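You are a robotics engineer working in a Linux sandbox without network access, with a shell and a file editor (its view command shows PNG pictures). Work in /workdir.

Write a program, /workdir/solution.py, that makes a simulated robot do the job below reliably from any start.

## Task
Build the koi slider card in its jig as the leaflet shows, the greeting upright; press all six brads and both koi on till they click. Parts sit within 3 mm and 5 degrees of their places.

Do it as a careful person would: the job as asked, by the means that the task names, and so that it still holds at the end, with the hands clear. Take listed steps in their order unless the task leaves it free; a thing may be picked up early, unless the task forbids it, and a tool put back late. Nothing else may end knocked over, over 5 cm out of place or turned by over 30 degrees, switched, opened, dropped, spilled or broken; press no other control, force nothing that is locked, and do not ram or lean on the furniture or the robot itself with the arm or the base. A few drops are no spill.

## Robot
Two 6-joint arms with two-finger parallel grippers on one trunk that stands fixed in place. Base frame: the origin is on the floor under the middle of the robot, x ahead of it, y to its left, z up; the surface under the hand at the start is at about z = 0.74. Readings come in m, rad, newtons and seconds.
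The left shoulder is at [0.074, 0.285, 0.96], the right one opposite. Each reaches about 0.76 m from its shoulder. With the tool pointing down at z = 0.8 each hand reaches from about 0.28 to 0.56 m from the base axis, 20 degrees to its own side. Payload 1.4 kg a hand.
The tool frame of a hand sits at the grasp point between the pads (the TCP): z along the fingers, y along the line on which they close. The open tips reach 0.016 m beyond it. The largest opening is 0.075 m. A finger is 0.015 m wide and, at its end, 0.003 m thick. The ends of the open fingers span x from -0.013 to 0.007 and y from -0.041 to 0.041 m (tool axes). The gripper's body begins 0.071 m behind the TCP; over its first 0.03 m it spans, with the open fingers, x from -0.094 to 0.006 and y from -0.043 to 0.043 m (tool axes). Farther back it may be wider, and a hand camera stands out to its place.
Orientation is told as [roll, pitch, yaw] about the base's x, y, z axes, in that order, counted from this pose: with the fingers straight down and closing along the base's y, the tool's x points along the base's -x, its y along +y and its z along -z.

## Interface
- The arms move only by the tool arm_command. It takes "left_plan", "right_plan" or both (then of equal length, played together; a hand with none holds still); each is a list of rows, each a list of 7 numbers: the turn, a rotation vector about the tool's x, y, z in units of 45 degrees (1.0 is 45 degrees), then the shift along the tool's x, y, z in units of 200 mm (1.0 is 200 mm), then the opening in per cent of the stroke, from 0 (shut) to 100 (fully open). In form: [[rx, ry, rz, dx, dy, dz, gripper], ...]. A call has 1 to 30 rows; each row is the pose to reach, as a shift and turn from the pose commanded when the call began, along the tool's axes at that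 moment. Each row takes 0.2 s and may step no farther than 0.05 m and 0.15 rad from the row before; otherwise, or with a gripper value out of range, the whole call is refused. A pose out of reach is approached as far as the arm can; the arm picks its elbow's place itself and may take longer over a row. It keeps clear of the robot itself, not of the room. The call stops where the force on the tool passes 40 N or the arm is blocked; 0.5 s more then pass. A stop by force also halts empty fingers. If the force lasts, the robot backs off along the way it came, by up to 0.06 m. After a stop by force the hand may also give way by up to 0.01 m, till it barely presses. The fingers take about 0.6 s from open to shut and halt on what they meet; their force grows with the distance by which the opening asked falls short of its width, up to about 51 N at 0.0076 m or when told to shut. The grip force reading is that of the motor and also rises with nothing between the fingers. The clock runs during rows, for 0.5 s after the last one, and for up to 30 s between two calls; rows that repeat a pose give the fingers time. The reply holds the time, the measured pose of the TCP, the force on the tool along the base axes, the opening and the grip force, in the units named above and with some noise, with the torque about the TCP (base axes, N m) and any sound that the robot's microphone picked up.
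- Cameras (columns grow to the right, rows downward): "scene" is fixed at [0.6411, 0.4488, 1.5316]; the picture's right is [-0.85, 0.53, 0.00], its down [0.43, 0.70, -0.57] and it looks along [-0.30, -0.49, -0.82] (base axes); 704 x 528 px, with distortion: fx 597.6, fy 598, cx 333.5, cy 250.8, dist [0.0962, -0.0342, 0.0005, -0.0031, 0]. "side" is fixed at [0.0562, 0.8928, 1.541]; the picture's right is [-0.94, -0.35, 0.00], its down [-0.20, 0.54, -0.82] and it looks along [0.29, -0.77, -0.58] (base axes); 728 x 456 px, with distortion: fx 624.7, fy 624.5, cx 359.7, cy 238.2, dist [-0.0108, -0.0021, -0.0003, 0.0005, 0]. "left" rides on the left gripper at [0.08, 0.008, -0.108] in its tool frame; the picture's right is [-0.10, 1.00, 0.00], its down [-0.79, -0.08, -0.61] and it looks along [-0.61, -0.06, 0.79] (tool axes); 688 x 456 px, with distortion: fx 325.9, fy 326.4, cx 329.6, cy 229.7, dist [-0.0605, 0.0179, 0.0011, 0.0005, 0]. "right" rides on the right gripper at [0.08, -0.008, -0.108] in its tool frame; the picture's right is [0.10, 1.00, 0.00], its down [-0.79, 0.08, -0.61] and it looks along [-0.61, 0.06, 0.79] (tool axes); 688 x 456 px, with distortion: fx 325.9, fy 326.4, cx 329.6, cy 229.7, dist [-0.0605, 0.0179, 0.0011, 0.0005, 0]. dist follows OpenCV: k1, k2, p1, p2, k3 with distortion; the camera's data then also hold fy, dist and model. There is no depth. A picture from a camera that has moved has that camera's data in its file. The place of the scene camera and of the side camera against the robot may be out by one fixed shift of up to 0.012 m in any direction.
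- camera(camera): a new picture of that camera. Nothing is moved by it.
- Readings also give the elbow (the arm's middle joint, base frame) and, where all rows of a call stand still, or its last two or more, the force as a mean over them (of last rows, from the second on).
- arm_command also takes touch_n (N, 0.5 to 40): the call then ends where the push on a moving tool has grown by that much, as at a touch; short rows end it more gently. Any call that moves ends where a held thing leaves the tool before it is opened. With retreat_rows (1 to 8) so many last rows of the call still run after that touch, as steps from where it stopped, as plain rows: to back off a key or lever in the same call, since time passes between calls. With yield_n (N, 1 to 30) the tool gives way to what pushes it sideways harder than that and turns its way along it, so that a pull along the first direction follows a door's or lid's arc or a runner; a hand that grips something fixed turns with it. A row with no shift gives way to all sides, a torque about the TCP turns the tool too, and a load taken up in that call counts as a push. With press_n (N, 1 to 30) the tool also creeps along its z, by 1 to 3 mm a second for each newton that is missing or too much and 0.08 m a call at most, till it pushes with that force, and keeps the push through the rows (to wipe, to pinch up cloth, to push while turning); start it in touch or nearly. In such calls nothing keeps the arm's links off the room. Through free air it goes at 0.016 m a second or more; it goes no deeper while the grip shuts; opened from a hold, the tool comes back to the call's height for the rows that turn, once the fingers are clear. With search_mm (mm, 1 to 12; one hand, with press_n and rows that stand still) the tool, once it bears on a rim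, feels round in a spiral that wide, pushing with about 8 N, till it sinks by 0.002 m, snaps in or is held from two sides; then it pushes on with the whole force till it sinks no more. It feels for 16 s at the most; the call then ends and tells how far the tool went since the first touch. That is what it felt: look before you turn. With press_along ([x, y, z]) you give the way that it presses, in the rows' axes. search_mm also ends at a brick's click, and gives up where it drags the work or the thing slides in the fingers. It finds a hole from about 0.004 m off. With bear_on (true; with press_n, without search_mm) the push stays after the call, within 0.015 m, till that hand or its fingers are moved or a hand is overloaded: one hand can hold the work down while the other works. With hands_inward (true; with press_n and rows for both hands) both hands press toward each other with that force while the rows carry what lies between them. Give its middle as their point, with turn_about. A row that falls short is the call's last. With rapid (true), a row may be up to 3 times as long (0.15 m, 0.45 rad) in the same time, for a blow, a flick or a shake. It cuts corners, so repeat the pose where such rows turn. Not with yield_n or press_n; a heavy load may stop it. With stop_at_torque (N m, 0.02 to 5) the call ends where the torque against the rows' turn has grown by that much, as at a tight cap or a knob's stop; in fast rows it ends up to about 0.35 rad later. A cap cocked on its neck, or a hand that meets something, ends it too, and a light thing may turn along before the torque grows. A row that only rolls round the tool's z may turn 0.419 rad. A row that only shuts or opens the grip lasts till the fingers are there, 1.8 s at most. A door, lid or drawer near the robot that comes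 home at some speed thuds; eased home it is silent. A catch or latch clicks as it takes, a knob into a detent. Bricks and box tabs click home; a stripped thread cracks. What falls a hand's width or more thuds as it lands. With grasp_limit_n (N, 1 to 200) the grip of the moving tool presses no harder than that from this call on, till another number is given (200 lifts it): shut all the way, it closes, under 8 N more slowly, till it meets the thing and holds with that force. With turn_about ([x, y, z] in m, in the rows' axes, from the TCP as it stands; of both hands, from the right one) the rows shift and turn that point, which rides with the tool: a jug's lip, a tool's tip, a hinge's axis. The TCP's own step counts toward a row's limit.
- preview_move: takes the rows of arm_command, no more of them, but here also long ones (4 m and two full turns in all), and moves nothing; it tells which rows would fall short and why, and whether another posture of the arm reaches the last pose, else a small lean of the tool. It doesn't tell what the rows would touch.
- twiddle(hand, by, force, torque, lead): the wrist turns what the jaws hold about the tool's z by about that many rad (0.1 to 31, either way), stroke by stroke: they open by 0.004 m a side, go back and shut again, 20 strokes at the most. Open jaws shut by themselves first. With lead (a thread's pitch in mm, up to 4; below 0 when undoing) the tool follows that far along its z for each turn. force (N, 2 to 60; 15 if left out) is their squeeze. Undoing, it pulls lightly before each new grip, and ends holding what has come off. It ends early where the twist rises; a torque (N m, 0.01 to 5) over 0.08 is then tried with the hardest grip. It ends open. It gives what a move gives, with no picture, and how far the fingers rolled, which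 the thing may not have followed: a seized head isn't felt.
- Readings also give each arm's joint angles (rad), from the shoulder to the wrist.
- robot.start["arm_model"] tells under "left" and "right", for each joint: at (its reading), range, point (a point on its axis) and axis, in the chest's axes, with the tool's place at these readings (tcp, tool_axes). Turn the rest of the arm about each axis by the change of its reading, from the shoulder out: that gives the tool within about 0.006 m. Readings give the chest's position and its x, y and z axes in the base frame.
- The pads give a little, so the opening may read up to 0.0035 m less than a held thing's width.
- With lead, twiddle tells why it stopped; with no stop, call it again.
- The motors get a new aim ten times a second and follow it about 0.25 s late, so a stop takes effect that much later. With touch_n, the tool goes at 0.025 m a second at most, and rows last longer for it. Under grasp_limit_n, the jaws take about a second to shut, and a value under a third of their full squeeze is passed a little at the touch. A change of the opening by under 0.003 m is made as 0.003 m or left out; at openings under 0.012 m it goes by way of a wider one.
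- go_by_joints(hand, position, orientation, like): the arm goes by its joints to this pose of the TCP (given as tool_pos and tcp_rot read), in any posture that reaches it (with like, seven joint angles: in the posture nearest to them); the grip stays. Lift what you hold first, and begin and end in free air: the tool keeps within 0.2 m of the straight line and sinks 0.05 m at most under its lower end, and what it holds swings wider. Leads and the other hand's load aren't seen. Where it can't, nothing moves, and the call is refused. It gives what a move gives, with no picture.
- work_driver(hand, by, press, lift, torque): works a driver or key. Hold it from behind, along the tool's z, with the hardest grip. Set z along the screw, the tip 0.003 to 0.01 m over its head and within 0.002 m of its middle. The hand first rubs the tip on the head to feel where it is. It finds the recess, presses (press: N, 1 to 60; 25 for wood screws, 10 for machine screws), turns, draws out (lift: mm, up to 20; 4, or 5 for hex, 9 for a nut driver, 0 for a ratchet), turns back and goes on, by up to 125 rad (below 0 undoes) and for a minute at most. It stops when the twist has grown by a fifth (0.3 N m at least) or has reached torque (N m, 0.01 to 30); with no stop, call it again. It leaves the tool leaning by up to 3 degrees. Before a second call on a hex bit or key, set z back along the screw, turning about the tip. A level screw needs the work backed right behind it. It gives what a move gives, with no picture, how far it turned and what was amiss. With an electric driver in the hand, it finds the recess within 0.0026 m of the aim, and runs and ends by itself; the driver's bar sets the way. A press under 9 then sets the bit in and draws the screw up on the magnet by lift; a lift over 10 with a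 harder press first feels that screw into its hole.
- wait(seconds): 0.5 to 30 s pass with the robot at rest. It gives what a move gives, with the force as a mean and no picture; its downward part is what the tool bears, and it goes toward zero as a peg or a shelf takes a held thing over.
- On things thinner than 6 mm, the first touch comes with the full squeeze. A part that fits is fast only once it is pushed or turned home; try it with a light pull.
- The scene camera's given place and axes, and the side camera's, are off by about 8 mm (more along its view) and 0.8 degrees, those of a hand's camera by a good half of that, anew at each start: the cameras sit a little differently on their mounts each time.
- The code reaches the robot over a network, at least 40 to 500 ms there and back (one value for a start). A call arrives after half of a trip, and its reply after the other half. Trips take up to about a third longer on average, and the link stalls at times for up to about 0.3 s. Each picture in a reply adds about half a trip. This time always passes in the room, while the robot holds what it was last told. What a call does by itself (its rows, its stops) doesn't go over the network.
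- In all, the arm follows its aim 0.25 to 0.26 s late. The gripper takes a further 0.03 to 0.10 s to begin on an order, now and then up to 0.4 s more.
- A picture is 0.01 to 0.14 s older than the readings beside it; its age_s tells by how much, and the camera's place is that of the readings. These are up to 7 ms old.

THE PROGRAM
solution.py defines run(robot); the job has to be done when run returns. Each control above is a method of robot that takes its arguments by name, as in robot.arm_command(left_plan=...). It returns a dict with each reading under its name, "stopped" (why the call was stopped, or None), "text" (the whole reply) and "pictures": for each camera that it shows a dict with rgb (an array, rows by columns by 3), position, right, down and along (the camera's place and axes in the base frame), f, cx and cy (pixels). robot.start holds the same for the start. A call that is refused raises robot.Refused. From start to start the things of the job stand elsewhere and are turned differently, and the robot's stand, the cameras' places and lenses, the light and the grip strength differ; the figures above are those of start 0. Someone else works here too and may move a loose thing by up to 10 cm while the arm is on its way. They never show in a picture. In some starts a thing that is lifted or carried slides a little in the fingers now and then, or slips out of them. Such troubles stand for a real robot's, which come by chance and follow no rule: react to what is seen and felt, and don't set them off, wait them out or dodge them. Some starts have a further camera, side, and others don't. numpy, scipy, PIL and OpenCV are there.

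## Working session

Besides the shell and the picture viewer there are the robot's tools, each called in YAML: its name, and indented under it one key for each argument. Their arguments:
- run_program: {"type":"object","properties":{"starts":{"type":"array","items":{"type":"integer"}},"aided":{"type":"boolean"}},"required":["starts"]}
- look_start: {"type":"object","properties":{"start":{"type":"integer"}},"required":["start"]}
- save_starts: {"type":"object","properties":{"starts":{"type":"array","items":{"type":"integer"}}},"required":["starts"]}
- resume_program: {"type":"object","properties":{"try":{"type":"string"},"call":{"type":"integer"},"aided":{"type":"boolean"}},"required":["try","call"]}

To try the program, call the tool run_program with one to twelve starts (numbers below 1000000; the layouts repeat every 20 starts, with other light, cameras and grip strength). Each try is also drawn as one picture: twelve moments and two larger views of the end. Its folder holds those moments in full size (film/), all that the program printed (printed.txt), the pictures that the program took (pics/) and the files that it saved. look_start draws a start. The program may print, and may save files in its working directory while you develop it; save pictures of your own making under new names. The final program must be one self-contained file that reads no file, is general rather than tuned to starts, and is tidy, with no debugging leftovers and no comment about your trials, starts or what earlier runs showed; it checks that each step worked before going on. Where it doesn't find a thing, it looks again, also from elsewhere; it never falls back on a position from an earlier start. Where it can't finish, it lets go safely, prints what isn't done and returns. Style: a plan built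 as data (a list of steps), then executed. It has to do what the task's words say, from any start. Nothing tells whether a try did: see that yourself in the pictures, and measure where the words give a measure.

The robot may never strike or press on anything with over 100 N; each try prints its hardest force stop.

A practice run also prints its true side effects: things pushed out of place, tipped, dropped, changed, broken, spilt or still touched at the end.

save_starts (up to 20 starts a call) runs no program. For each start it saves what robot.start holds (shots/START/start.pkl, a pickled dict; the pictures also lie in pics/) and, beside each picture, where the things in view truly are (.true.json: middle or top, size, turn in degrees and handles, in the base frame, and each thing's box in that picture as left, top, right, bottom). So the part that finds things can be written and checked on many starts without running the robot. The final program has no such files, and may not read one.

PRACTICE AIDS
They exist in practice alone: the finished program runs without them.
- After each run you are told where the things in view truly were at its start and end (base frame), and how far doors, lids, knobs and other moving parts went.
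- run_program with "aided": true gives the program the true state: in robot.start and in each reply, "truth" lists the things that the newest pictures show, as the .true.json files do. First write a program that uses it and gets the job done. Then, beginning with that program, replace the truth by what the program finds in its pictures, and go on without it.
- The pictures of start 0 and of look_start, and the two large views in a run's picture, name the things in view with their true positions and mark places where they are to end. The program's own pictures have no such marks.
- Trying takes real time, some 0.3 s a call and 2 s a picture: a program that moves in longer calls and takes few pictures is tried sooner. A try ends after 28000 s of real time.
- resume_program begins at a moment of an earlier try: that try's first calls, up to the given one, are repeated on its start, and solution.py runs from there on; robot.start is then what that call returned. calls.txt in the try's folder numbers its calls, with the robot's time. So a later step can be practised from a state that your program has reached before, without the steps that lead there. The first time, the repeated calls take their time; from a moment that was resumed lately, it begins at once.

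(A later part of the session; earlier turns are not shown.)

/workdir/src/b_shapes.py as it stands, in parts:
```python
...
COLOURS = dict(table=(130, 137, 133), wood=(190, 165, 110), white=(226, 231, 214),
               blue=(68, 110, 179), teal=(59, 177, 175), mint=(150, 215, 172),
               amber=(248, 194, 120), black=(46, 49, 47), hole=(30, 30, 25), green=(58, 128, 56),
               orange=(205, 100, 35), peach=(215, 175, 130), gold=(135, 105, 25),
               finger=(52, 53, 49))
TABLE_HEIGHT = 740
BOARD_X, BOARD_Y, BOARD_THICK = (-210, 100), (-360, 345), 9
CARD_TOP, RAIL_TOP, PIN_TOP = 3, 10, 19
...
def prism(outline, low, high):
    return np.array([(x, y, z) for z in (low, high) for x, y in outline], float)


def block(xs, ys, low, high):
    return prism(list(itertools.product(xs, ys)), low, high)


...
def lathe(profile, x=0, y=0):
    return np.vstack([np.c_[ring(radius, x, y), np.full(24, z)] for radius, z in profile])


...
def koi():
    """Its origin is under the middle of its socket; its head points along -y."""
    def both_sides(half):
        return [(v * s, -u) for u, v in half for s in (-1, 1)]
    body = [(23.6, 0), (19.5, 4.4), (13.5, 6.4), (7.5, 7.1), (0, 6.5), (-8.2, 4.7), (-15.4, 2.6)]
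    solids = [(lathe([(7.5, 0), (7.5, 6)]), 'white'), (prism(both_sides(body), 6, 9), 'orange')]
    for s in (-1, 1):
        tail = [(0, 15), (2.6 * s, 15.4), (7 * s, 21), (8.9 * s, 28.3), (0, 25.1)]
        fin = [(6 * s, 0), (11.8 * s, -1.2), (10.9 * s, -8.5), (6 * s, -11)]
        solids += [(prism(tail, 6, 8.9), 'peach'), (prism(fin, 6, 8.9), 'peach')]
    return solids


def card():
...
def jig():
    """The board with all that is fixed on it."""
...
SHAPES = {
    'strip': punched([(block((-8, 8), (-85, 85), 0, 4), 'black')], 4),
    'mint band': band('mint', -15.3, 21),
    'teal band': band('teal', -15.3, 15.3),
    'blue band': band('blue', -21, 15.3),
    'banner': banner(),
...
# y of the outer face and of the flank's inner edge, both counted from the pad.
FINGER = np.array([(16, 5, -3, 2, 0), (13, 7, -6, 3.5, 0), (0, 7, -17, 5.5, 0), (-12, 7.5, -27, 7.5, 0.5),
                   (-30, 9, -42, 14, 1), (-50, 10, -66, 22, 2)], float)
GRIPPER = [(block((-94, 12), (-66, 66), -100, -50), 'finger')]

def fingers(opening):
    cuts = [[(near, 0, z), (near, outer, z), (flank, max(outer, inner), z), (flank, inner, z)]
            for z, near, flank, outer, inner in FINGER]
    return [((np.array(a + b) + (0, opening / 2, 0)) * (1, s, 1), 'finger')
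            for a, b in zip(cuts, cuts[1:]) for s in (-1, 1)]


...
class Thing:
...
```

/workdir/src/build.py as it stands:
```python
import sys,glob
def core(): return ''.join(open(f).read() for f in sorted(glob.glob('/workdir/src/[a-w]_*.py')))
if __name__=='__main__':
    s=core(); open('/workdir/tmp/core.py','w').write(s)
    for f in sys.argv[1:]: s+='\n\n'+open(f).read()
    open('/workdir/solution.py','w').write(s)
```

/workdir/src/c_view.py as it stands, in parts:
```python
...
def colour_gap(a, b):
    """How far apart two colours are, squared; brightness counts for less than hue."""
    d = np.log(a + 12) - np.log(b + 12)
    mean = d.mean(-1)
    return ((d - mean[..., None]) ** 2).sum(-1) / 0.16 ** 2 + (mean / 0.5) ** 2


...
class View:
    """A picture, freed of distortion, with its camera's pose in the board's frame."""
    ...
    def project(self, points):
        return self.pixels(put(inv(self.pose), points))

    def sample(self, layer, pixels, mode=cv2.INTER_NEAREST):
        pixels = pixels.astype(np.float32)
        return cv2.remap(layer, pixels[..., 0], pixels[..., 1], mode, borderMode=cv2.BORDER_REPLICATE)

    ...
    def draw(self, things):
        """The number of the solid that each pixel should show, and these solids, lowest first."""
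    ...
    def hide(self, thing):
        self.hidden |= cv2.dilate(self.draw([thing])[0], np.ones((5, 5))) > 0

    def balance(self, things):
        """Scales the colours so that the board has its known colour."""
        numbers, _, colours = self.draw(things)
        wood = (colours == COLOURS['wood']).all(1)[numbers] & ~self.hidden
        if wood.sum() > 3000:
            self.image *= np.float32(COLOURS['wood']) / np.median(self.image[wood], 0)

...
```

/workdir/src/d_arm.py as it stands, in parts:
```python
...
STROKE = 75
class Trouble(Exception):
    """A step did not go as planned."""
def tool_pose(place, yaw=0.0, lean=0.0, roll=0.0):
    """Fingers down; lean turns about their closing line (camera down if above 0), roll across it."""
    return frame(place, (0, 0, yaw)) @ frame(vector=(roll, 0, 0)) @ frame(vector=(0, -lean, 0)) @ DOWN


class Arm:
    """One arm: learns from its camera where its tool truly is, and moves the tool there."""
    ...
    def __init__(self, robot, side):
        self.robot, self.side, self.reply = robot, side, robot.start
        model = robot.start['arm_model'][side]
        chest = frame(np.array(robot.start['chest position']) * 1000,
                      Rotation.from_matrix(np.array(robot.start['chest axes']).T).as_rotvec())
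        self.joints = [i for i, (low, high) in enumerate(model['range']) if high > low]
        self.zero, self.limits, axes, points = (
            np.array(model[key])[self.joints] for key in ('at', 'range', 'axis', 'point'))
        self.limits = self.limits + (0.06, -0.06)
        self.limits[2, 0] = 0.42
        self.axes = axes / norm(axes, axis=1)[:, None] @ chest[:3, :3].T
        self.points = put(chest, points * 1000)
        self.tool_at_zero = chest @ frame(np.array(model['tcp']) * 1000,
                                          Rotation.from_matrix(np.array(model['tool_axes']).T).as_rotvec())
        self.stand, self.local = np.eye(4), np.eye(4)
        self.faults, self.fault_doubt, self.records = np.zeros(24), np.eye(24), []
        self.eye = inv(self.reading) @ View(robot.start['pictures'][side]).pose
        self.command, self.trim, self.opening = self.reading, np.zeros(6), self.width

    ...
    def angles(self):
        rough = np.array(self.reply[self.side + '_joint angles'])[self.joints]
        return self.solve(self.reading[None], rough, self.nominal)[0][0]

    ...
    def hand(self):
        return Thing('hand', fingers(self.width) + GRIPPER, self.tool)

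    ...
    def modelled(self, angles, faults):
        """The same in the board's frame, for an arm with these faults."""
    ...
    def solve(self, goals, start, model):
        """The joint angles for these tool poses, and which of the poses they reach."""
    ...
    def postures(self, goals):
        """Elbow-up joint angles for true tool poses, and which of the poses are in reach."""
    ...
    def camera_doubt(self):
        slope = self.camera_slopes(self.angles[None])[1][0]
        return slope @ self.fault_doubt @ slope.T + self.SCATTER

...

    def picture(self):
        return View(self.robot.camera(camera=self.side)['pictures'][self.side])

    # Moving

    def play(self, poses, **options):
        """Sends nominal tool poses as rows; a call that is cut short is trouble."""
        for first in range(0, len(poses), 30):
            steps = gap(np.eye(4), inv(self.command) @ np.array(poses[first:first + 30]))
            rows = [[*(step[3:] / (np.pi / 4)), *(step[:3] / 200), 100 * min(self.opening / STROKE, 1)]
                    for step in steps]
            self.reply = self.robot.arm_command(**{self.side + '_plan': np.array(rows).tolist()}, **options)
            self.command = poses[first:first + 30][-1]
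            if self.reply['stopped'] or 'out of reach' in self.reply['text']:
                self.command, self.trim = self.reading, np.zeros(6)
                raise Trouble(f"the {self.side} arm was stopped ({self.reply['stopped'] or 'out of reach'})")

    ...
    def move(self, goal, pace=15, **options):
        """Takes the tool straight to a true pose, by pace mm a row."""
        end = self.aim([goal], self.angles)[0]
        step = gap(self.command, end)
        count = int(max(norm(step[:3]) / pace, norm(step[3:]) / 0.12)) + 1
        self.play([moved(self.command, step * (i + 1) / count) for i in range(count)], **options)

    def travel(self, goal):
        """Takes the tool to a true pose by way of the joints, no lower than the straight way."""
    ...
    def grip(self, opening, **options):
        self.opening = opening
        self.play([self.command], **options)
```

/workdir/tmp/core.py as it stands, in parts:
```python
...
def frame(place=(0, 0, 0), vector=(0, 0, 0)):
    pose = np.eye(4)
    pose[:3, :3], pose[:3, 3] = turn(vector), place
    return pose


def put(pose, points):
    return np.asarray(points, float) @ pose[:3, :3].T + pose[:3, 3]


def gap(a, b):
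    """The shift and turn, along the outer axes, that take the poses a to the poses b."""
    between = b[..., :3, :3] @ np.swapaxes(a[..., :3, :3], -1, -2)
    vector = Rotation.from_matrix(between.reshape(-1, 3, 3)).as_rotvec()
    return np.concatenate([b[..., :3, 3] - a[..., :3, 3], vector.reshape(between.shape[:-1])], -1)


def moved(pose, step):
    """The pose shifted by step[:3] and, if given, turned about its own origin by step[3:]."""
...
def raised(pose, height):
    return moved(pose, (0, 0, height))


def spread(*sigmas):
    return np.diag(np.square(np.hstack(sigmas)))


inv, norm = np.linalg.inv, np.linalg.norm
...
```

View /workdir/tmp/m1.png

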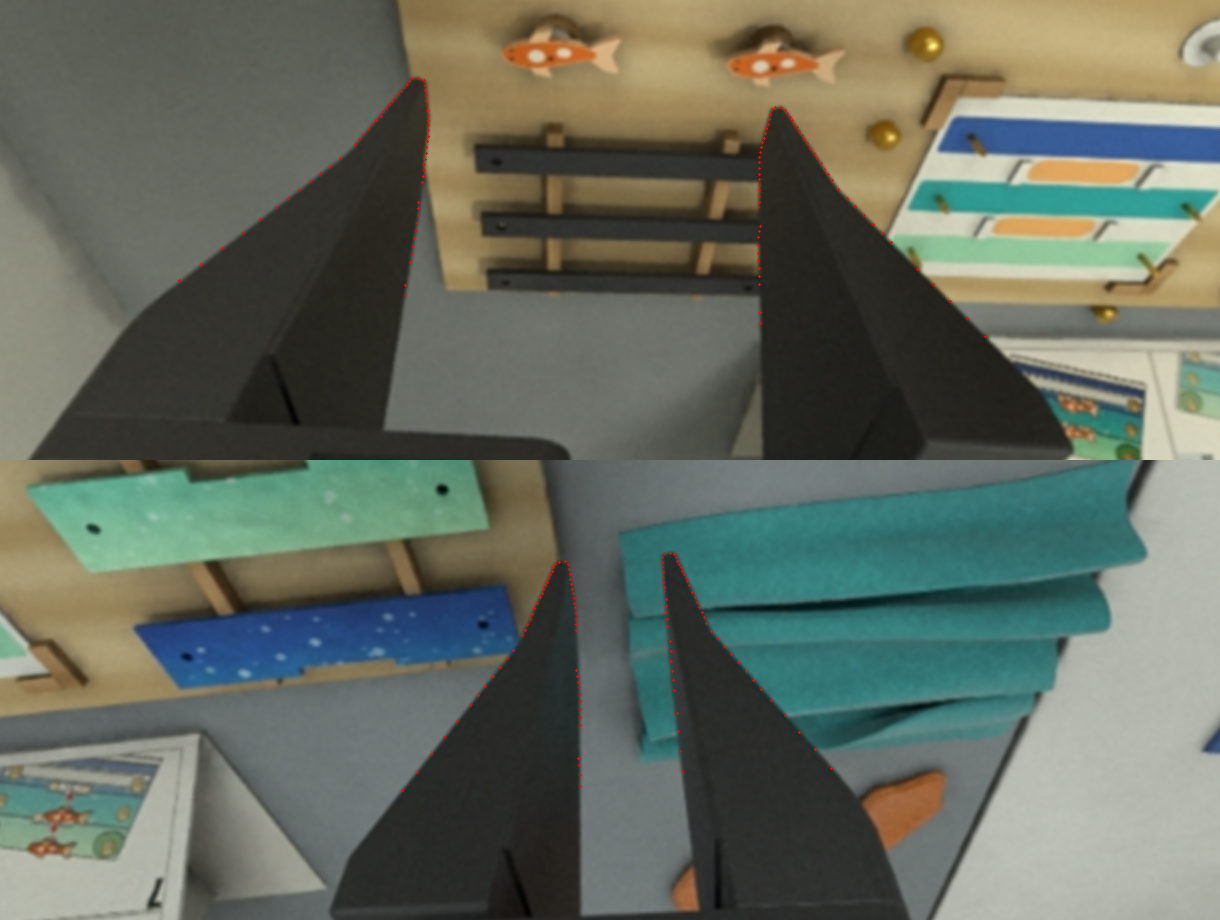

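```bash
cd /workdir/src; df -h /workdir | tail -1; ls ../runs/008_start0/pics | head -4; head -5 ../runs/008_start0/calls.txt | cut -c1-200
python3 - <<'E'
s=open('/workdir/src/b_shapes.py').read()
a=s.index("FINGER = np.array"); b=s.index("def fingers(")
s=s[:a]+'''FINGER = np.array([(16, 5.4, -3.7, 2, 0), (15.06, 7.06, -5.43, 2.52, 0), (0.9, 6.77, -17.72, 5.24, 0),
                   (-11.45, 6.96, -28.85, 7.31, 0.77), (-28.8, 7.25, -42.4, 14.21, 1.4),
                   (-49, 7.22, -66, 22.74, 2), (-66, 9, -93, 28, 2.5)])
BODY = [(block((-94, 12), (-45, 45), -100, -64), 'finger')]


'''+s[b:]
open('/workdir/src/b_shapes.py','w').write(s)
s=open('/workdir/src/d_arm.py').read()
s=s.replace("fingers(self.width) + GRIPPER","fingers(self.width) + BODY")
s=s.replace('''    def picture(self):
        return View(self.robot.camera(camera=self.side)['pictures'][self.side])
''','''    def picture(self):
        view = View(self.robot.camera(camera=self.side)['pictures'][self.side])
        view.pose = self.tool @ self.eye
        return view

    def sight_fingers(self, view):
        """Refines the camera's place on the hand from the outline of the open fingers."""
        hand, nominal = self.hand(), self.tool @ self.nominal_eye
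        tips = Thing('tips', hand.solids[:10], hand.pose)
        hand.solids = hand.solids[10:]
        fit = view.fit([tips, hand], [tips], view, spread([3] * 3, [0.005] * 3), (25, 15, 8, 4, 3), nominal)
        if fit.seen > 80 and fit.support > 0.6:
            self.eyes.append(gap(self.nominal_eye, inv(hand.pose) @ fit.pose))
            self.eye = moved(self.nominal_eye, np.median(self.eyes, 0))
        view.pose = hand.pose @ self.eye
''')
s=s.replace('''        self.eye = inv(self.reading) @ View(robot.start['pictures'][side]).pose
''','''        self.nominal_eye = inv(self.reading) @ View(robot.start['pictures'][side]).pose
        self.eye, self.eyes = self.nominal_eye, []
''')
open('/workdir/src/d_arm.py','w').write(s)
s=open('/workdir/src/c_view.py').read()
s+='''    def spot(self, solids, known, height, area, yaws, grain):
        """Scores and poses at which a level shape explains the picture better than the known things."""
        xs, ys = (np.arange(low, high, grain) for low, high in area)
        corners = np.vstack([corners for corners, _ in solids])
        pixels = self.project(np.stack(np.broadcast_arrays(xs, ys[:, None], height + corners[:, 2].mean()), -1))
        numbers, _, colours = self.draw(known)
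        seen, expected = self.sample(self.image, pixels, cv2.INTER_LINEAR), colours[self.sample(numbers, pixels)]
        unexplained = np.minimum(colour_gap(seen, expected), 8)
        visible = self.sample(self.hidden.view(np.uint8), pixels) == 0
        names = list(dict.fromkeys(colour for _, colour in solids if colour != 'hole'))
        evidence = []
        for name in names:
            colour = np.float32(COLOURS[name])
            gain = unexplained - np.minimum(colour_gap(seen, colour), 8)
            evidence.append(np.clip(gain / np.clip(colour_gap(expected, colour), 1.5, 5), -1, 1) * visible)
        half = int((norm(corners[:, :2], axis=1).max() + 8) / grain)
        scores = []
        for yaw in yaws:
            stencil = np.zeros((2 * half + 1,) * 2, np.uint8)
            for part, colour in solids:
                if colour in names:
                    flat = (put(frame(vector=(0, 0, yaw)), part)[:, :2] / grain + half) * 16
                    cv2.fillConvexPoly(stencil, cv2.convexHull(flat.astype(np.int32)), names.index(colour) + 1, shift=4)
            inner, outer = (cv2.dilate(stencil, np.ones((2 * int(mm / grain) + 1,) * 2)) > 0 for mm in (3, 7))
            around = np.float32(outer & ~inner)
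            score = -cv2.filter2D(np.max(evidence, 0).clip(0), -1, around / around.sum())
            for number, layer in enumerate(evidence, 1):
                score += cv2.filter2D(layer, -1, np.float32(stencil == number) / np.count_nonzero(stencil))
            scores.append(score)
        best, which = np.max(scores, 0), np.argmax(scores, 0)
        peaks = np.argwhere((best == cv2.dilate(best, np.ones((int(14 / grain),) * 2))) & (best > 0.25))
        found = [(best[j, i], frame((xs[i], ys[j], height), (0, 0, yaws[which[j, i]]))) for j, i in peaks]
        return sorted(found, key=lambda hit: -hit[0])[:10]

'''
open('/workdir/src/c_view.py','w').write(s)
E
cat > e_scene.py <<'E'

# ---------------------------------------------------------------- finding things

@dataclass(frozen=True)
class Kind:
    count: int
    width: float                 # across which it is gripped
    heights: tuple               # at which it may lie
    turns: float                 # the turn after which it looks the same; 0 if round


ON_RAILS = (RAIL_TOP, 0, -BOARD_THICK)
KINDS = {
    'strip': Kind(3, 16, ON_RAILS, np.pi),
    'mint band': Kind(1, 42, ON_RAILS, 2 * np.pi),
    'teal band': Kind(1, 42, ON_RAILS, np.pi),
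    'blue band': Kind(1, 42, ON_RAILS, 2 * np.pi),
    'banner': Kind(1, 20, ON_RAILS, np.pi),
    'lily pad': Kind(2, 33.6, ON_RAILS, 0),
    'koi': Kind(2, 15, (8, 0, -BOARD_THICK), 2 * np.pi),
    'slider': Kind(2, 10, (0, -BOARD_THICK), 0),
    'brad': Kind(6, 14, (0, -BOARD_THICK), 0),
}
WORK_AREA = ((BOARD_X[0] - 120, BOARD_X[1] + 60), (BOARD_Y[0] - 120, BOARD_Y[1] + 120))
LEVEL = spread(20, 20, 0.3, 0.002, 0.002, 0.3)
# Tool poses from which the left hand looks the board over: x, y, z, yaw, lean. The right mirrors them.
SURVEY = [(-60, 60, 190, 0, 0), (-130, 230, 170, 0, 0.2), (-40, 320, 130, 0, -0.25),
          (-40, 260, 150, 1.57, 0), (-40, 110, 130, 1.57, 0.3), (0, 20, 70, 1.57, -0.3),
          (-40, 90, 130, -1.57, -0.3), (0, -20, 70, -1.57, 0.3), (-150, 60, 70, -0.8, 0), (20, 60, 70, 0, -0.4)]


class Scene:
    """What lies where on the board, as the hands' cameras have shown it."""

    def __init__(self, robot):
        self.robot = robot
        self.arms = [Arm(robot, 'left'), Arm(robot, 'right')]
        self.jig = Thing('jig', jig(), np.eye(4))
        self.loose, self.built = [], []
        self.held, self.in_hand, self.working = None, None, None

    @property
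    def things(self):
        return [self.jig] + self.built + self.loose

    def park(self, arm):
        sign = 1 if arm.side == 'left' else -1
        self.rise(arm, 110)
        arm.travel(arm.stand @ tool_pose((260, 470 * sign, TABLE_HEIGHT + 220), 0.5 * sign))

    def rise(self, arm, height):
        """Lifts the tool straight up to this height, or as near to it as the arm reaches."""
        tool = arm.tool
        goals = np.array([raised(tool, lift) for lift in np.arange(height - tool[2, 3], 2, -10)])
        if len(goals):
            reached = arm.solve(goals, arm.angles, arm.true)[1]
            if reached.any():
                arm.move(goals[reached][0])

    def use(self, arm):
        if self.working not in (arm, None):
            self.park(self.working)
        self.working = arm

    def find_board(self):
        """Finds the card roughly, with the arms out of the way."""
        for arm in self.arms:
            arm.stand = frame((0, 0, -TABLE_HEIGHT - BOARD_THICK))
            self.park(arm)
        stand = self.arms[0].stand
        for camera in sorted(self.robot.start['pictures'], key=('scene', 'side', 'left', 'right').index):
            view = View(self.robot.camera(camera=camera)['pictures'][camera])
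            view.pose = stand @ view.pose
            hits = view.spot(card(), [], 0, ((100, 900), (-600, 600)), np.radians(np.arange(-40, 41, 4)), 3)
            if hits:
                for arm in self.arms:
                    arm.stand = inv(hits[0][1]) @ stand
                return
        raise Trouble('the base card is not in sight')

    def look(self, arm):
        """Takes a picture with the hand's camera and finds that camera's pose from it."""
        view = arm.picture()
        if arm.width > STROKE - 1 and len(arm.eyes) < 9:
            arm.sight_fingers(view)
        view.hide(arm.hand())
        expected, doubt = view.pose, arm.camera_doubt()
        if not arm.records:
            hits = view.spot(card(), [], 0, ((-200, 200), (-200, 200)), np.radians(np.arange(-12, 13, 2)), 2)
            if not hits:
                return None
            view.pose = inv(hits[0][1]) @ view.pose
        self.follow_hand(arm)
        view.balance(self.things)
        unsure = 8 * np.sqrt(np.trace(doubt[:3, :3]))
        fit = view.fit(self.things, [self.jig] + self.built, view, doubt,
                       [reach for reach in (25, 15, 9, 5) if reach < unsure] + [4, 3], expected)
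        if fit.seen > 30 and fit.support > 0.5:
            arm.learn(fit)
        elif unsure > 20:
            return None
        else:
            view.pose = expected
        self.follow_hand(arm)
        return view

    def follow_hand(self, arm):
        if self.held:
            self.held.pose = arm.tool @ self.in_hand

    def measure(self, view, part, heights):
        """Fits a level part to the picture at each of these heights and keeps the best fit."""
        start, fits = part.pose, []
        others = [thing for thing in self.things if thing is not part]
        ray = put(start, (0, 0, 3)) - view.pose[:3, 3]
        for height in heights:
            part.pose = moved(start, ray * (height - start[2, 3]) / ray[2])
            fits.append(view.fit(others + [part], [part], part, LEVEL, (12, 6, 3, 3)))
        best = max(fits, key=lambda fit: fit.support * fit.seen / (fit.seen + 5))
        part.pose = best.pose
        return best

    def missing(self):
        kinds = [thing.kind for thing in self.things]
        return [name for name, kind in KINDS.items() if kinds.count(name) < kind.count]

    def discover(self, view):
        """Adds the parts that the picture shows and that are not known yet."""
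        for name in self.missing():
            kind = KINDS[name]
            long = np.ptp(np.vstack([corners for corners, _ in SHAPES[name]])[:, 1]) > 100
            yaws = np.arange(0, kind.turns + 0.01, np.radians(5 if long else 15))
            for _, pose in view.spot(SHAPES[name], self.things, kind.heights[0], WORK_AREA, yaws, 2.5 if long else 1.5):
                part = Thing(name, SHAPES[name], pose)
                fit = self.measure(view, part, kind.heights)
                apart = all(norm(gap(part.pose, other.pose)[:2]) > 12 for other in self.loose + self.built if other.kind == name)
                if fit.seen >= 30 and fit.support > 0.65 and apart and name in self.missing():
                    self.loose.append(part)

    def viewpoint(self, arm, x, y, z, yaw, lean):
        """The survey's pose, drawn in towards the shoulder as far as the arm needs."""
        sign = 1 if arm.side == 'left' else -1
        pose = tool_pose((x, y * sign, z), yaw * sign, lean)
        inward = (put(arm.stand, arm.points[0] + (230, 0, 0)) - pose[:3, 3]) * (1, 1, 0)
        goals = [moved(pose, inward * share) for share in np.linspace(0, 1, 11)]
        reached = arm.postures(goals)[1]
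        return goals[reached.argmax()] if reached.any() else None

    def survey(self):
        for arm in self.arms:
            self.use(arm)
            arm.grip(STROKE)
            for station in SURVEY:
                goal = self.viewpoint(arm, *station)
                if goal is not None:
                    arm.travel(goal)
                    view = self.look(arm)
                    if view and len(arm.records) > 1:
                        self.discover(view)

E
cat > ../tmp/dev.py <<'E'
import pickle, time, os, builtins
np.set_printoptions(precision=2,suppress=True,linewidth=170)
LOG=[]; T0=time.time()
def log(*a):
    LOG.append('%3d '%REC.n+' '.join(str(x) for x in a))
class Recorder:
    def __init__(s,robot):
        s.r=robot; s.start=robot.start; s.Refused=robot.Refused; s.calls=[]; s.n=0; s.truth=robot.start.get('truth')
    def __getattr__(s,name):
        def f(**kw):
            s.n+=1; rep=getattr(s.r,name)(**kw)
            lite=dict(rep)
            if 'pictures' in rep: lite['pictures']={k:{a:b for a,b in v.items() if a!='rgb'} for k,v in rep['pictures'].items()}
            if rep.get('truth'): s.truth=rep['truth']
            s.calls.append((name,kw,lite))
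            extra=[l for l in rep['text'].split('\n') if not l.startswith(('left_','right_','time','chest','left joints','right joints'))]
            if name!='camera' and extra: log('   >>',' | '.join(extra)[:300])
            return rep
        return f
def f6(d): return np.round(np.asarray(d)*([1,1,1,1e3,1e3,1e3] if len(d)==6 else 1),1).tolist()
def p6(T): return np.round(np.r_[T[:3,3],np.degrees(Rotation.from_matrix(T[:3,:3]).as_euler('xyz'))],1).tolist()
_learn=Arm.learn
def learn(self,fit):
    before=self.modelled(self.angles[None],self.faults)[0][0]; b2=self.tool; _learn(self,fit)
    log('cam',self.side,'seen',fit.seen,'sup %.2f'%fit.support,'model err',f6(gap(before,self.tool)),'local err',f6(gap(b2,self.tool)[:3]))
Arm.learn=learn
_run=globals().get('run')
def dev(robot,body):
    global REC
    REC=Recorder(robot)
    try: body(REC)
    finally:
        log('cpu %.0f real %.0f'%(time.process_time(),time.time()-T0))
        if not getattr(robot,'replay',False):
            pickle.dump(({k:v for k,v in robot.start.items()},REC.calls),open('rec.pkl','wb')); open('log.txt','w').write('\n'.join(LOG)+'\n')
E
cat > ../tmp/x_survey.py <<'E'
def body(robot):
    global S
    S=Scene(robot); S.find_board(); log('stand',p6(inv(S.arms[0].stand))); S.survey()
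    for t in S.loose: log(t.kind,p6(t.pose))
    log('missing',S.missing())
    for a in S.arms: log(np.round(a.eyes,3)[:,:3].tolist()); log(a.faults*a.FAULTS*np.r_[[1e3]*12,1,1,1,[1e3]*3,1,1,1,[1e3]*3])
def run(robot): dev(robot,body)
E
python3 build.py ../tmp/dev.py ../tmp/x_survey.py
```

```text
/dev/vda        252G  1.7G   80G   3% /
000_left.json
000_left.png
000_right.json
000_right.png
1 2.7 s arm_command
2 3.5 s arm_command
3 3.6 s camera
4 4.7 s arm_command
5 4.8 s camera
```

run_program:
  starts: [0,6]

```text
start 0: the program crashed; ended at 10 s after 6 calls; force stops 0; side effects: none; picture: runs/009_start0/film.png
truly, at the start (base frame, m): black spacer strip middle [0.559, -0.3, 0.761], turned -90.0 degrees; black spacer strip middle [0.511, -0.3, 0.761], turned -90.0 degrees; black spacer strip middle [0.463, -0.3, 0.761], turned -90.0 degrees; mint green inked band middle [0.472, 0.19, 0.76], turned -90.0 degrees; teal inked band middle [0.397, 0.19, 0.76], turned -90.0 degrees; blue inked band middle [0.547, 0.19, 0.76], turned -90.0 degrees; greeting banner middle [0.327, 0.19, 0.76], turned -90.0 degrees; lily pad middle [0.327, -0.245, 0.76], turned -90.0 degrees; white slider middle [0.383, -0.036, 0.755], turned -130.0 degrees; lily pad middle [0.327, -0.345, 0.76], turned -90.0 degrees; white slider middle [0.382, 0.015, 0.755], turned 57.0 degrees; orange koi middle [0.397, -0.242, 0.761], turned -90.0 degrees; orange koi middle [0.397, -0.342, 0.761], turned -90.0 degrees; gold brad middle [0.39, -0.174, 0.754], turned -125.0 degrees; gold brad middle [0.598, 0.039, 0.745], turned -145.0 degrees; gold brad middle [0.313, -0.137, 0.754], turned -117.0 degrees
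truly, at the end (base frame, m): black spacer strip middle [0.559, -0.3, 0.761], turned -90.0 degrees; black spacer strip middle [0.511, -0.3, 0.761], turned -90.0 degrees; black spacer strip middle [0.463, -0.3, 0.761], turned -90.0 degrees; mint green inked band middle [0.472, 0.19, 0.76], turned -90.0 degrees; teal inked band middle [0.397, 0.19, 0.76], turned -90.0 degrees; blue inked band middle [0.547, 0.19, 0.76], turned -90.0 degrees; greeting banner middle [0.327, 0.19, 0.76], turned -90.0 degrees; lily pad middle [0.327, -0.245, 0.76], turned -90.0 degrees; white slider middle [0.383, -0.036, 0.755], turned -130.0 degrees; lily pad middle [0.327, -0.345, 0.76], turned -90.0 degrees; white slider middle [0.382, 0.015, 0.755], turned 57.0 degrees; orange koi middle [0.397, -0.242, 0.761], turned -90.0 degrees; orange koi middle [0.397, -0.342, 0.761], turned -90.0 degrees; gold brad middle [0.39, -0.174, 0.754], turned -125.0 degrees; gold brad middle [0.598, 0.039, 0.745], turned -145.0 degrees; gold brad middle [0.313, -0.137, 0.754], turned -117.0 degrees
Traceback (most recent call last):
  File "solution.py", line 810, in run
    def run(robot): dev(robot,body)
                    ~~~^^^^^^^^^^^^
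  File "solution.py", line 797, in dev
    try: body(REC)
         ~~~~^^^^^
  File "solution.py", line 806, in body
    S=Scene(robot); S.find_board(); log('stand',p6(inv(S.arms[0].stand))); S.survey()
                    ~~~~~~~~~~~~^^
  File "solution.py", line 683, in find_board
    raise Trouble('the base card is not in sight')
<run_path>.Trouble: the base card is not in sight

start 6: the program crashed; ended at 6 s after 2 calls; force stops 0; side effects: none; picture: runs/009_start6/film.png
truly, at the start (base frame, m): black spacer strip middle [0.659, -0.15, 0.761], turned -90.0 degrees; black spacer strip middle [0.611, -0.15, 0.761], turned -90.0 degrees; black spacer strip middle [0.563, -0.15, 0.761], turned -90.0 degrees; mint green inked band middle [0.572, 0.34, 0.76], turned -90.0 degrees; teal inked band middle [0.497, 0.34, 0.76], turned -90.0 degrees; blue inked band middle [0.647, 0.34, 0.76], turned -90.0 degrees; greeting banner middle [0.427, 0.34, 0.76], turned -90.0 degrees; lily pad middle [0.427, -0.095, 0.76], turned -90.0 degrees; white slider middle [0.474, 0.218, 0.755], turned 61.0 degrees; lily pad middle [0.427, -0.195, 0.76], turned -90.0 degrees; white slider middle [0.47, 0.055, 0.755], turned -90.0 degrees; orange koi middle [0.497, -0.092, 0.761], turned -90.0 degrees; orange koi middle [0.497, -0.192, 0.761], turned -90.0 degrees; gold brad middle [0.659, 0.217, 0.754], turned -29.0 degrees; gold brad middle [0.365, 0.376, 0.745], turned 147.0 degrees; gold brad middle [0.36, -0.004, 0.745], turned 1.0 degrees
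truly, at the end (base frame, m): black spacer strip middle [0.659, -0.15, 0.761], turned -90.0 degrees; black spacer strip middle [0.611, -0.15, 0.761], turned -90.0 degrees; black spacer strip middle [0.563, -0.15, 0.761], turned -90.0 degrees; mint green inked band middle [0.572, 0.34, 0.76], turned -90.0 degrees; teal inked band middle [0.497, 0.34, 0.76], turned -90.0 degrees; blue inked band middle [0.647, 0.34, 0.76], turned -90.0 degrees; greeting banner middle [0.427, 0.34, 0.76], turned -90.0 degrees; lily pad middle [0.427, -0.095, 0.76], turned -90.0 degrees; white slider middle [0.474, 0.218, 0.755], turned 61.0 degrees; lily pad middle [0.427, -0.195, 0.76], turned -90.0 degrees; white slider middle [0.47, 0.055, 0.755], turned -90.0 degrees; orange koi middle [0.497, -0.092, 0.761], turned -90.0 degrees; orange koi middle [0.497, -0.192, 0.761], turned -90.0 degrees; gold brad middle [0.659, 0.217, 0.754], turned -29.0 degrees; gold brad middle [0.365, 0.376, 0.745], turned 147.0 degrees; gold brad middle [0.36, -0.004, 0.745], turned 1.0 degrees
Traceback (most recent call last):
  File "solution.py", line 810, in run
    def run(robot): dev(robot,body)
                    ~~~^^^^^^^^^^^^
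  File "solution.py", line 797, in dev
    try: body(REC)
         ~~~~^^^^^
  File "solution.py", line 806, in body
    S=Scene(robot); S.find_board(); log('stand',p6(inv(S.arms[0].stand))); S.survey()
                    ~~~~~~~~~~~~^^
  File "solution.py", line 673, in find_board
    self.park(arm)
    ~~~~~~~~~^^^^^
  File "solution.py", line 653, in park
    arm.travel(arm.stand @ tool_pose((260, 470 * sign, TABLE_HEIGHT + 220), 0.5 * sign))
    ~~~~~~~~~~^^^^^^^^^^^^^^^^^^^^^^^^^^^^^^^^^^^^^^^^^^^^^^^^^^^^^^^^^^^^^^^^^^^^^^^^^^
  File "solution.py", line 584, in travel
    self.play(rows[1:] + poses[-1:])
    ~~~~~~~~~^^^^^^^^^^^^^^^^^^^^^^^
  File "solution.py", line 550, in play
    raise Trouble(f"the {self.side} arm was stopped ({self.reply['stopped'] or 'out of reach'})")
<run_path>.Trouble: the right arm was stopped (stopped in row 14 (right hand): the arm was blocked (forearm on something outside); the commanded pose is now the measured one)
```

```bash
cd /workdir/runs; cat 009_start0/log.txt 009_start6/log.txt; ls 009_start0/pics | head -5; head -8 009_start0/calls.txt | cut -c1-150
```

```text
000_left.json
000_left.png
000_right.json
000_right.png
000_scene.json
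1 3.9 s arm_command
2 6.2 s arm_command
3 6.4 s camera
4 7.5 s camera
5 8.7 s camera
6 9.6 s cameracat: 009_start0/log.txt: No such file or directory
cat: 009_start6/log.txt: No such file or directory
```

View /workdir/runs/009_start6/film.png

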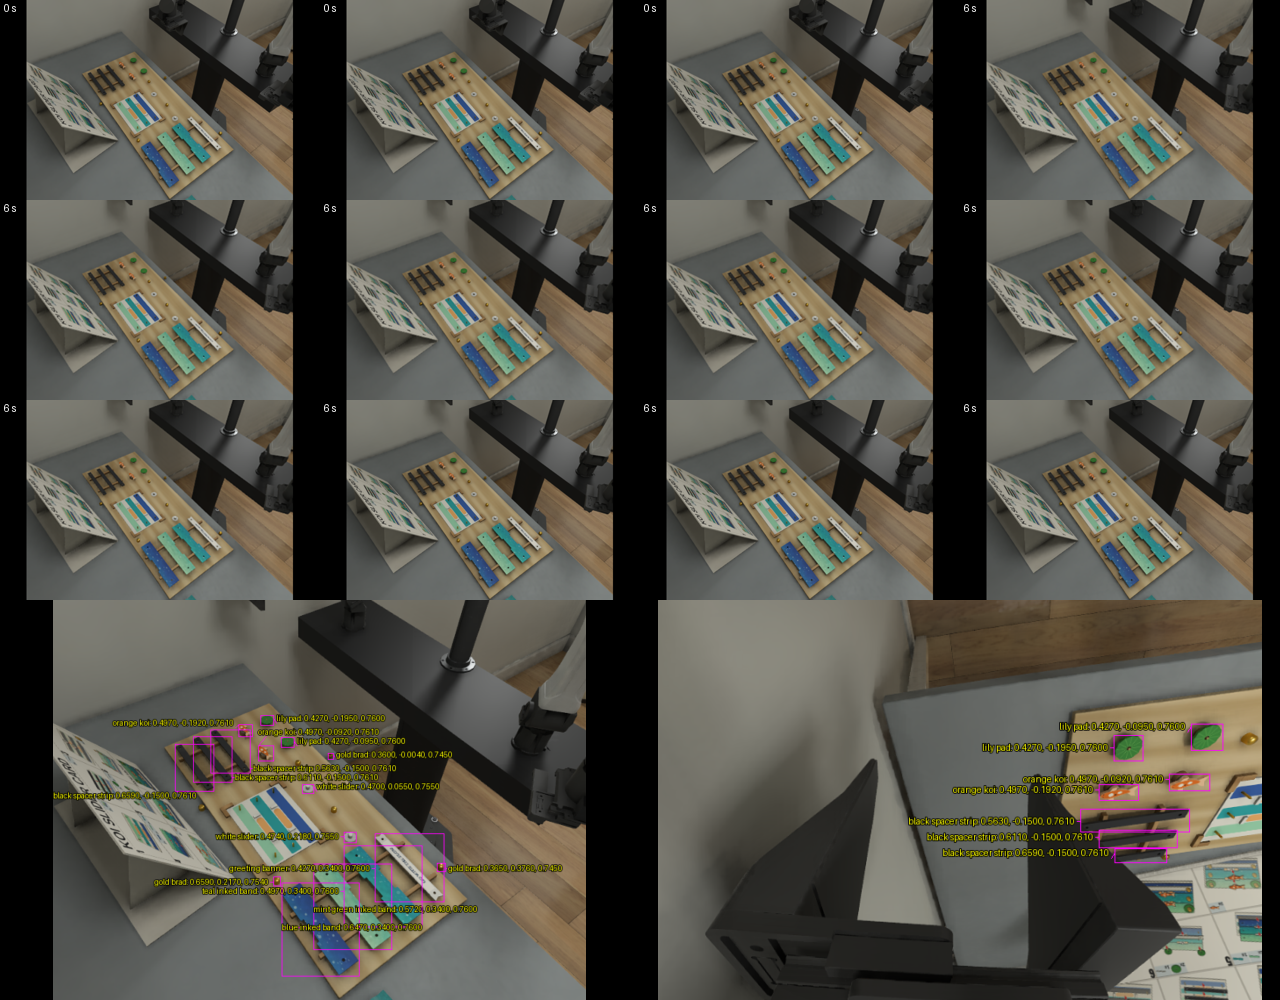

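```bash
cd /workdir/tmp; cat > t1.py <<'E'
import pickle
from core import *
np.set_printoptions(precision=1,suppress=True,linewidth=170)
for i in range(20):
    st=pickle.load(open(f'shots/{i}/start.pkl','rb'))
    o=[]
    for c in('scene','side'):
        v=View(st['pictures'][c]); v.pose=frame((0,0,-749))@v.pose
        h=v.spot(card(),[],0,((100,900),(-600,600)),np.radians(np.arange(-40,41,4)),3)
        o.append([(round(float(s),2),p[:2,3].round().tolist()) for s,p in h[:2]])
    print(i,np.array(st['left_tool_pos'])*1000,np.array(st['right_tool_pos'])*1000,np.array(st['right_tcp_rot'])[2],o)
E
python3 t1.py
```

```text
0 [272.2  24.7 962.6] [ 324.7 -223.4  961.5] 0.0 [[], []]
1 [301.3 145.6 961.9] [ 259.3  -82.5 1008.9] 0.002 [[], []]
2 [271.9  10.  961.5] [ 305.9 -321.4 1013.6] 0.005 [[], []]
3 [288.9 420.5 959. ] [ 226.3 -498.3 1022.3] -0.002 [[], []]
4 [322.6  89.4 961.3] [ 244.6 -481.4  993.8] -0.003 [[], []]
5 [278.4 443.6 960.1] [ 295.  -156.3 1005.9] -0.002 [[], []]
6 [249.5 482.8 961.3] [265.2 -62.2 961.3] 0.002 [[], []]
7 [320.6  98.1 961.7] [ 343.5 -192.7  961.2] -0.002 [[], []]
8 [280.7 433.9 960.9] [ 322.7 -226.9  961.9] 0.002 [[], []]
9 [289.8 164.5 983.2] [265.7 -62.5 961.7] 0.002 [[], []]
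10 [301.4 144.8 987.5] [ 298.4 -150.9  999.7] -0.002 [[], []]
11 [267.4  52.3 962.2] [ 236.6 -494.1  961.4] 0.0 [[], []]
12 [313.5 118.2 961.7] [ 330.4 -215.9  961.6] 0.0 [[], []]
13 [ 296.   261.4 1030.7] [265.9 -62.9 961.6] 0.002 [[], []]
14 [269.5  37.  961.6] [ 327.2 -220.1  961.7] 0.0 [[], []]
15 [ 260.6   83.3 1001.9] [ 327.5 -221.3  996.3] -0.002 [[], []]
16 [ 259.8   82.8 1020.6] [ 260.1 -464.5  959.8] -0.002 [[], []]
17 [325.  277.4 989.8] [271.9 -12.6 961.5] 0.002 [[], []]
18 [319.7  98.9 961.6] [ 321.5 -228.1  961.6] -0.002 [[], []]
19 [333.5 211.7 961.7] [ 286.1 -426.3  997.7] -0.002 [[], []]
```

```bash
cd /workdir/src; python3 - <<'E'
def sub(f,a,b):
    s=open(f).read(); assert a in s,(f,a); open(f,'w').write(s.replace(a,b))
sub('c_view.py',"np.max(evidence, 0).clip(0)","evidence[0].clip(0)")
sub('b_shapes.py',"solids = [(lathe([(7.5, 0), (7.5, 6)]), 'white'), (prism(both_sides(body), 6, 9), 'orange')]","solids = [(prism(both_sides(body), 6, 9), 'orange'), (lathe([(7.5, 0), (7.5, 6)]), 'white')]")
sub('c_view.py',"            for part, colour in solids:\n","            for part, colour in sorted(solids, key=lambda solid: solid[0][:, 2].max()):\n")
s=open('e_scene.py').read()
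a=s.index("    def park("); b=s.index("    def rise(")
s=s[:a]+'''    def park(self, arm):
        """Draws the arm in, over its end of the board or in front of its shoulder."""
        sign = 1 if arm.side == 'left' else -1
        aside = sign * put(inv(arm.stand), (0, 380 * sign, 0))[1] if self.located else 0
        self.rise(arm, 110)
        arm.travel(arm.stand @ tool_pose((230, np.clip(aside, 300, 440) * sign, TABLE_HEIGHT + 250)))

'''+s[b:]
a=s.index("    def find_board("); b=s.index("    def look(")
s=s[:a]+'''    def find_board(self):
        """Finds the card roughly; if the first pictures miss it, again with the arms drawn in."""
        pictures = self.robot.start['pictures']
        for _ in range(3):
            hits = []
            for picture in pictures.values():
                view = View(picture)
                view.pose = self.arms[0].stand @ view.pose
                hits += view.spot(card(), [], 0, ((100, 900), (-600, 600)), np.radians(np.arange(-40, 41, 4)), 3)
            for arm in self.arms:
                if hits:
                    arm.stand, self.located = inv(max(hits, key=lambda hit: hit[0])[1]) @ arm.stand, True
                self.park(arm)
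            if hits:
                return
            pictures = {name: self.robot.camera(camera=name)['pictures'][name] for name in pictures}
        raise Trouble('the base card is not in sight')

'''+s[b:]
s=s.replace("self.held, self.in_hand, self.working = None, None, None","self.held, self.in_hand, self.working, self.located = None, None, None, False")
open('e_scene.py','w').write(s)
sub('d_arm.py',"self.stand, self.local = np.eye(4), np.eye(4)","self.stand, self.local = frame((0, 0, -TABLE_HEIGHT - BOARD_THICK)), np.eye(4)")
sub('../tmp/dev.py',"    finally:\n","    except Exception:\n        import traceback; log(traceback.format_exc()); print('EXC',traceback.format_exc()[-300:])\n    finally:\n")
E
python3 build.py ../tmp/dev.py ../tmp/x_survey.py; cd ../tmp; sed -i "s/for c in('scene','side')/for c in('scene','side','left','right')/; s/print(i,.*/print(i,o)/" t1.py; python3 t1.py
```

```text
0 [[], [], [], []]
1 [[(0.3, [499.0, 78.0])], [(0.32, [616.0, 597.0]), (0.31, [604.0, 597.0])], [(0.3, [616.0, 588.0]), (0.3, [571.0, 597.0])], []]
2 [[], [], [], []]
3 [[], [], [], []]
4 [[(0.32, [526.0, 3.0])], [(0.38, [697.0, 567.0]), (0.38, [700.0, 591.0])], [(0.28, [643.0, 597.0]), (0.28, [643.0, 516.0])], []]
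5 [[(0.36, [484.0, -3.0])], [(0.38, [646.0, 567.0]), (0.38, [646.0, 561.0])], [(0.26, [565.0, 471.0])], [(0.35, [598.0, 426.0])]]
6 [[], [(0.27, [676.0, 597.0])], [], []]
7 [[], [], [], []]
8 [[], [(0.29, [535.0, 6.0])], [], []]
9 [[(0.26, [541.0, 114.0])], [], [], []]
10 [[], [(0.33, [661.0, 597.0]), (0.32, [676.0, 591.0])], [(0.32, [631.0, 597.0])], []]
11 [[], [], [], []]
12 [[(0.27, [472.0, 48.0])], [(0.28, [499.0, 42.0])], [], []]
13 [[], [], [], []]
14 [[], [], [], []]
15 [[(0.35, [424.0, -63.0])], [(0.3, [556.0, 474.0]), (0.3, [553.0, 450.0])], [(0.27, [535.0, 444.0])], []]
16 [[(0.29, [535.0, 51.0])], [(0.25, [541.0, 42.0])], [(0.31, [667.0, 597.0]), (0.31, [649.0, 579.0])], []]
17 [[(0.28, [487.0, 147.0])], [], [], []]
18 [[], [], [], []]
19 [[], [], [], []]
```

```bash
cd /workdir/tmp; cat > t2.py <<'E'
import pickle
from core import *
np.set_printoptions(precision=1,suppress=True,linewidth=170)
off={0:(0,0),2:(-100,0),3:(100,0),7:(0,50),5:(0,50)}
for i in off:
    st=pickle.load(open(f'shots/{i}/start.pkl','rb'))
    for c in('scene','side'):
        v=View(st['pictures'][c]); v.pose=frame((-487-off[i][0],55-off[i][1],-749))@v.pose
        g=np.stack(np.broadcast_arrays(np.arange(-200,100,2.),np.arange(-350,340,2.)[:,None],0.),-1); px=v.sample(v.image,v.project(g)).reshape(-1,3)
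        g=np.stack(np.broadcast_arrays(np.arange(-69,69,2.),np.arange(-90,90,2.)[:,None],0.),-1); cp=v.sample(v.image,v.project(g)).reshape(-1,3)
        _,l,cen=cv2.kmeans(cp,5,None,(3,20,0.5),3,cv2.KMEANS_PP_CENTERS)
        print(i,c,'wood',np.median(px,0),cen.round().astype(int).tolist())
E
python3 t2.py
```

```text
0 scene wood [114.2 100.9  72.2] [[41, 116, 109], [164, 159, 142], [116, 144, 118], [149, 119, 78], [47, 69, 105]]
0 side wood [111.1 102.6  76.2] [[120, 149, 127], [47, 71, 110], [163, 166, 152], [146, 123, 86], [44, 119, 115]]
2 scene wood [154.8 141.8 109.6] [[64, 90, 133], [174, 207, 182], [225, 230, 216], [186, 165, 131], [78, 159, 159]]
2 side wood [91.  84.  61.7] [[130, 136, 127], [25, 27, 26], [32, 63, 82], [96, 94, 81], [102, 122, 107]]
3 scene wood [113.2 109.1  82. ] [[38, 116, 115], [112, 146, 125], [155, 160, 149], [43, 69, 111], [138, 117, 81]]
3 side wood [123.3 117.4  87.4] [[50, 118, 116], [116, 148, 129], [157, 165, 153], [48, 73, 113], [143, 127, 93]]
7 scene wood [113.6 108.6  79.2] [[157, 166, 151], [44, 119, 116], [141, 123, 85], [43, 70, 107], [117, 153, 129]]
7 side wood [99.4 93.3 66.6] [[106, 133, 109], [42, 61, 88], [123, 109, 77], [44, 102, 96], [139, 146, 128]]
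5 scene wood [137.5 137.2 101.5] [[194, 158, 105], [55, 88, 139], [187, 196, 182], [136, 175, 152], [50, 143, 140]]
5 side wood [139.4 137.9 102.6] [[56, 88, 141], [189, 197, 185], [168, 145, 102], [141, 178, 154], [55, 144, 141]]
```

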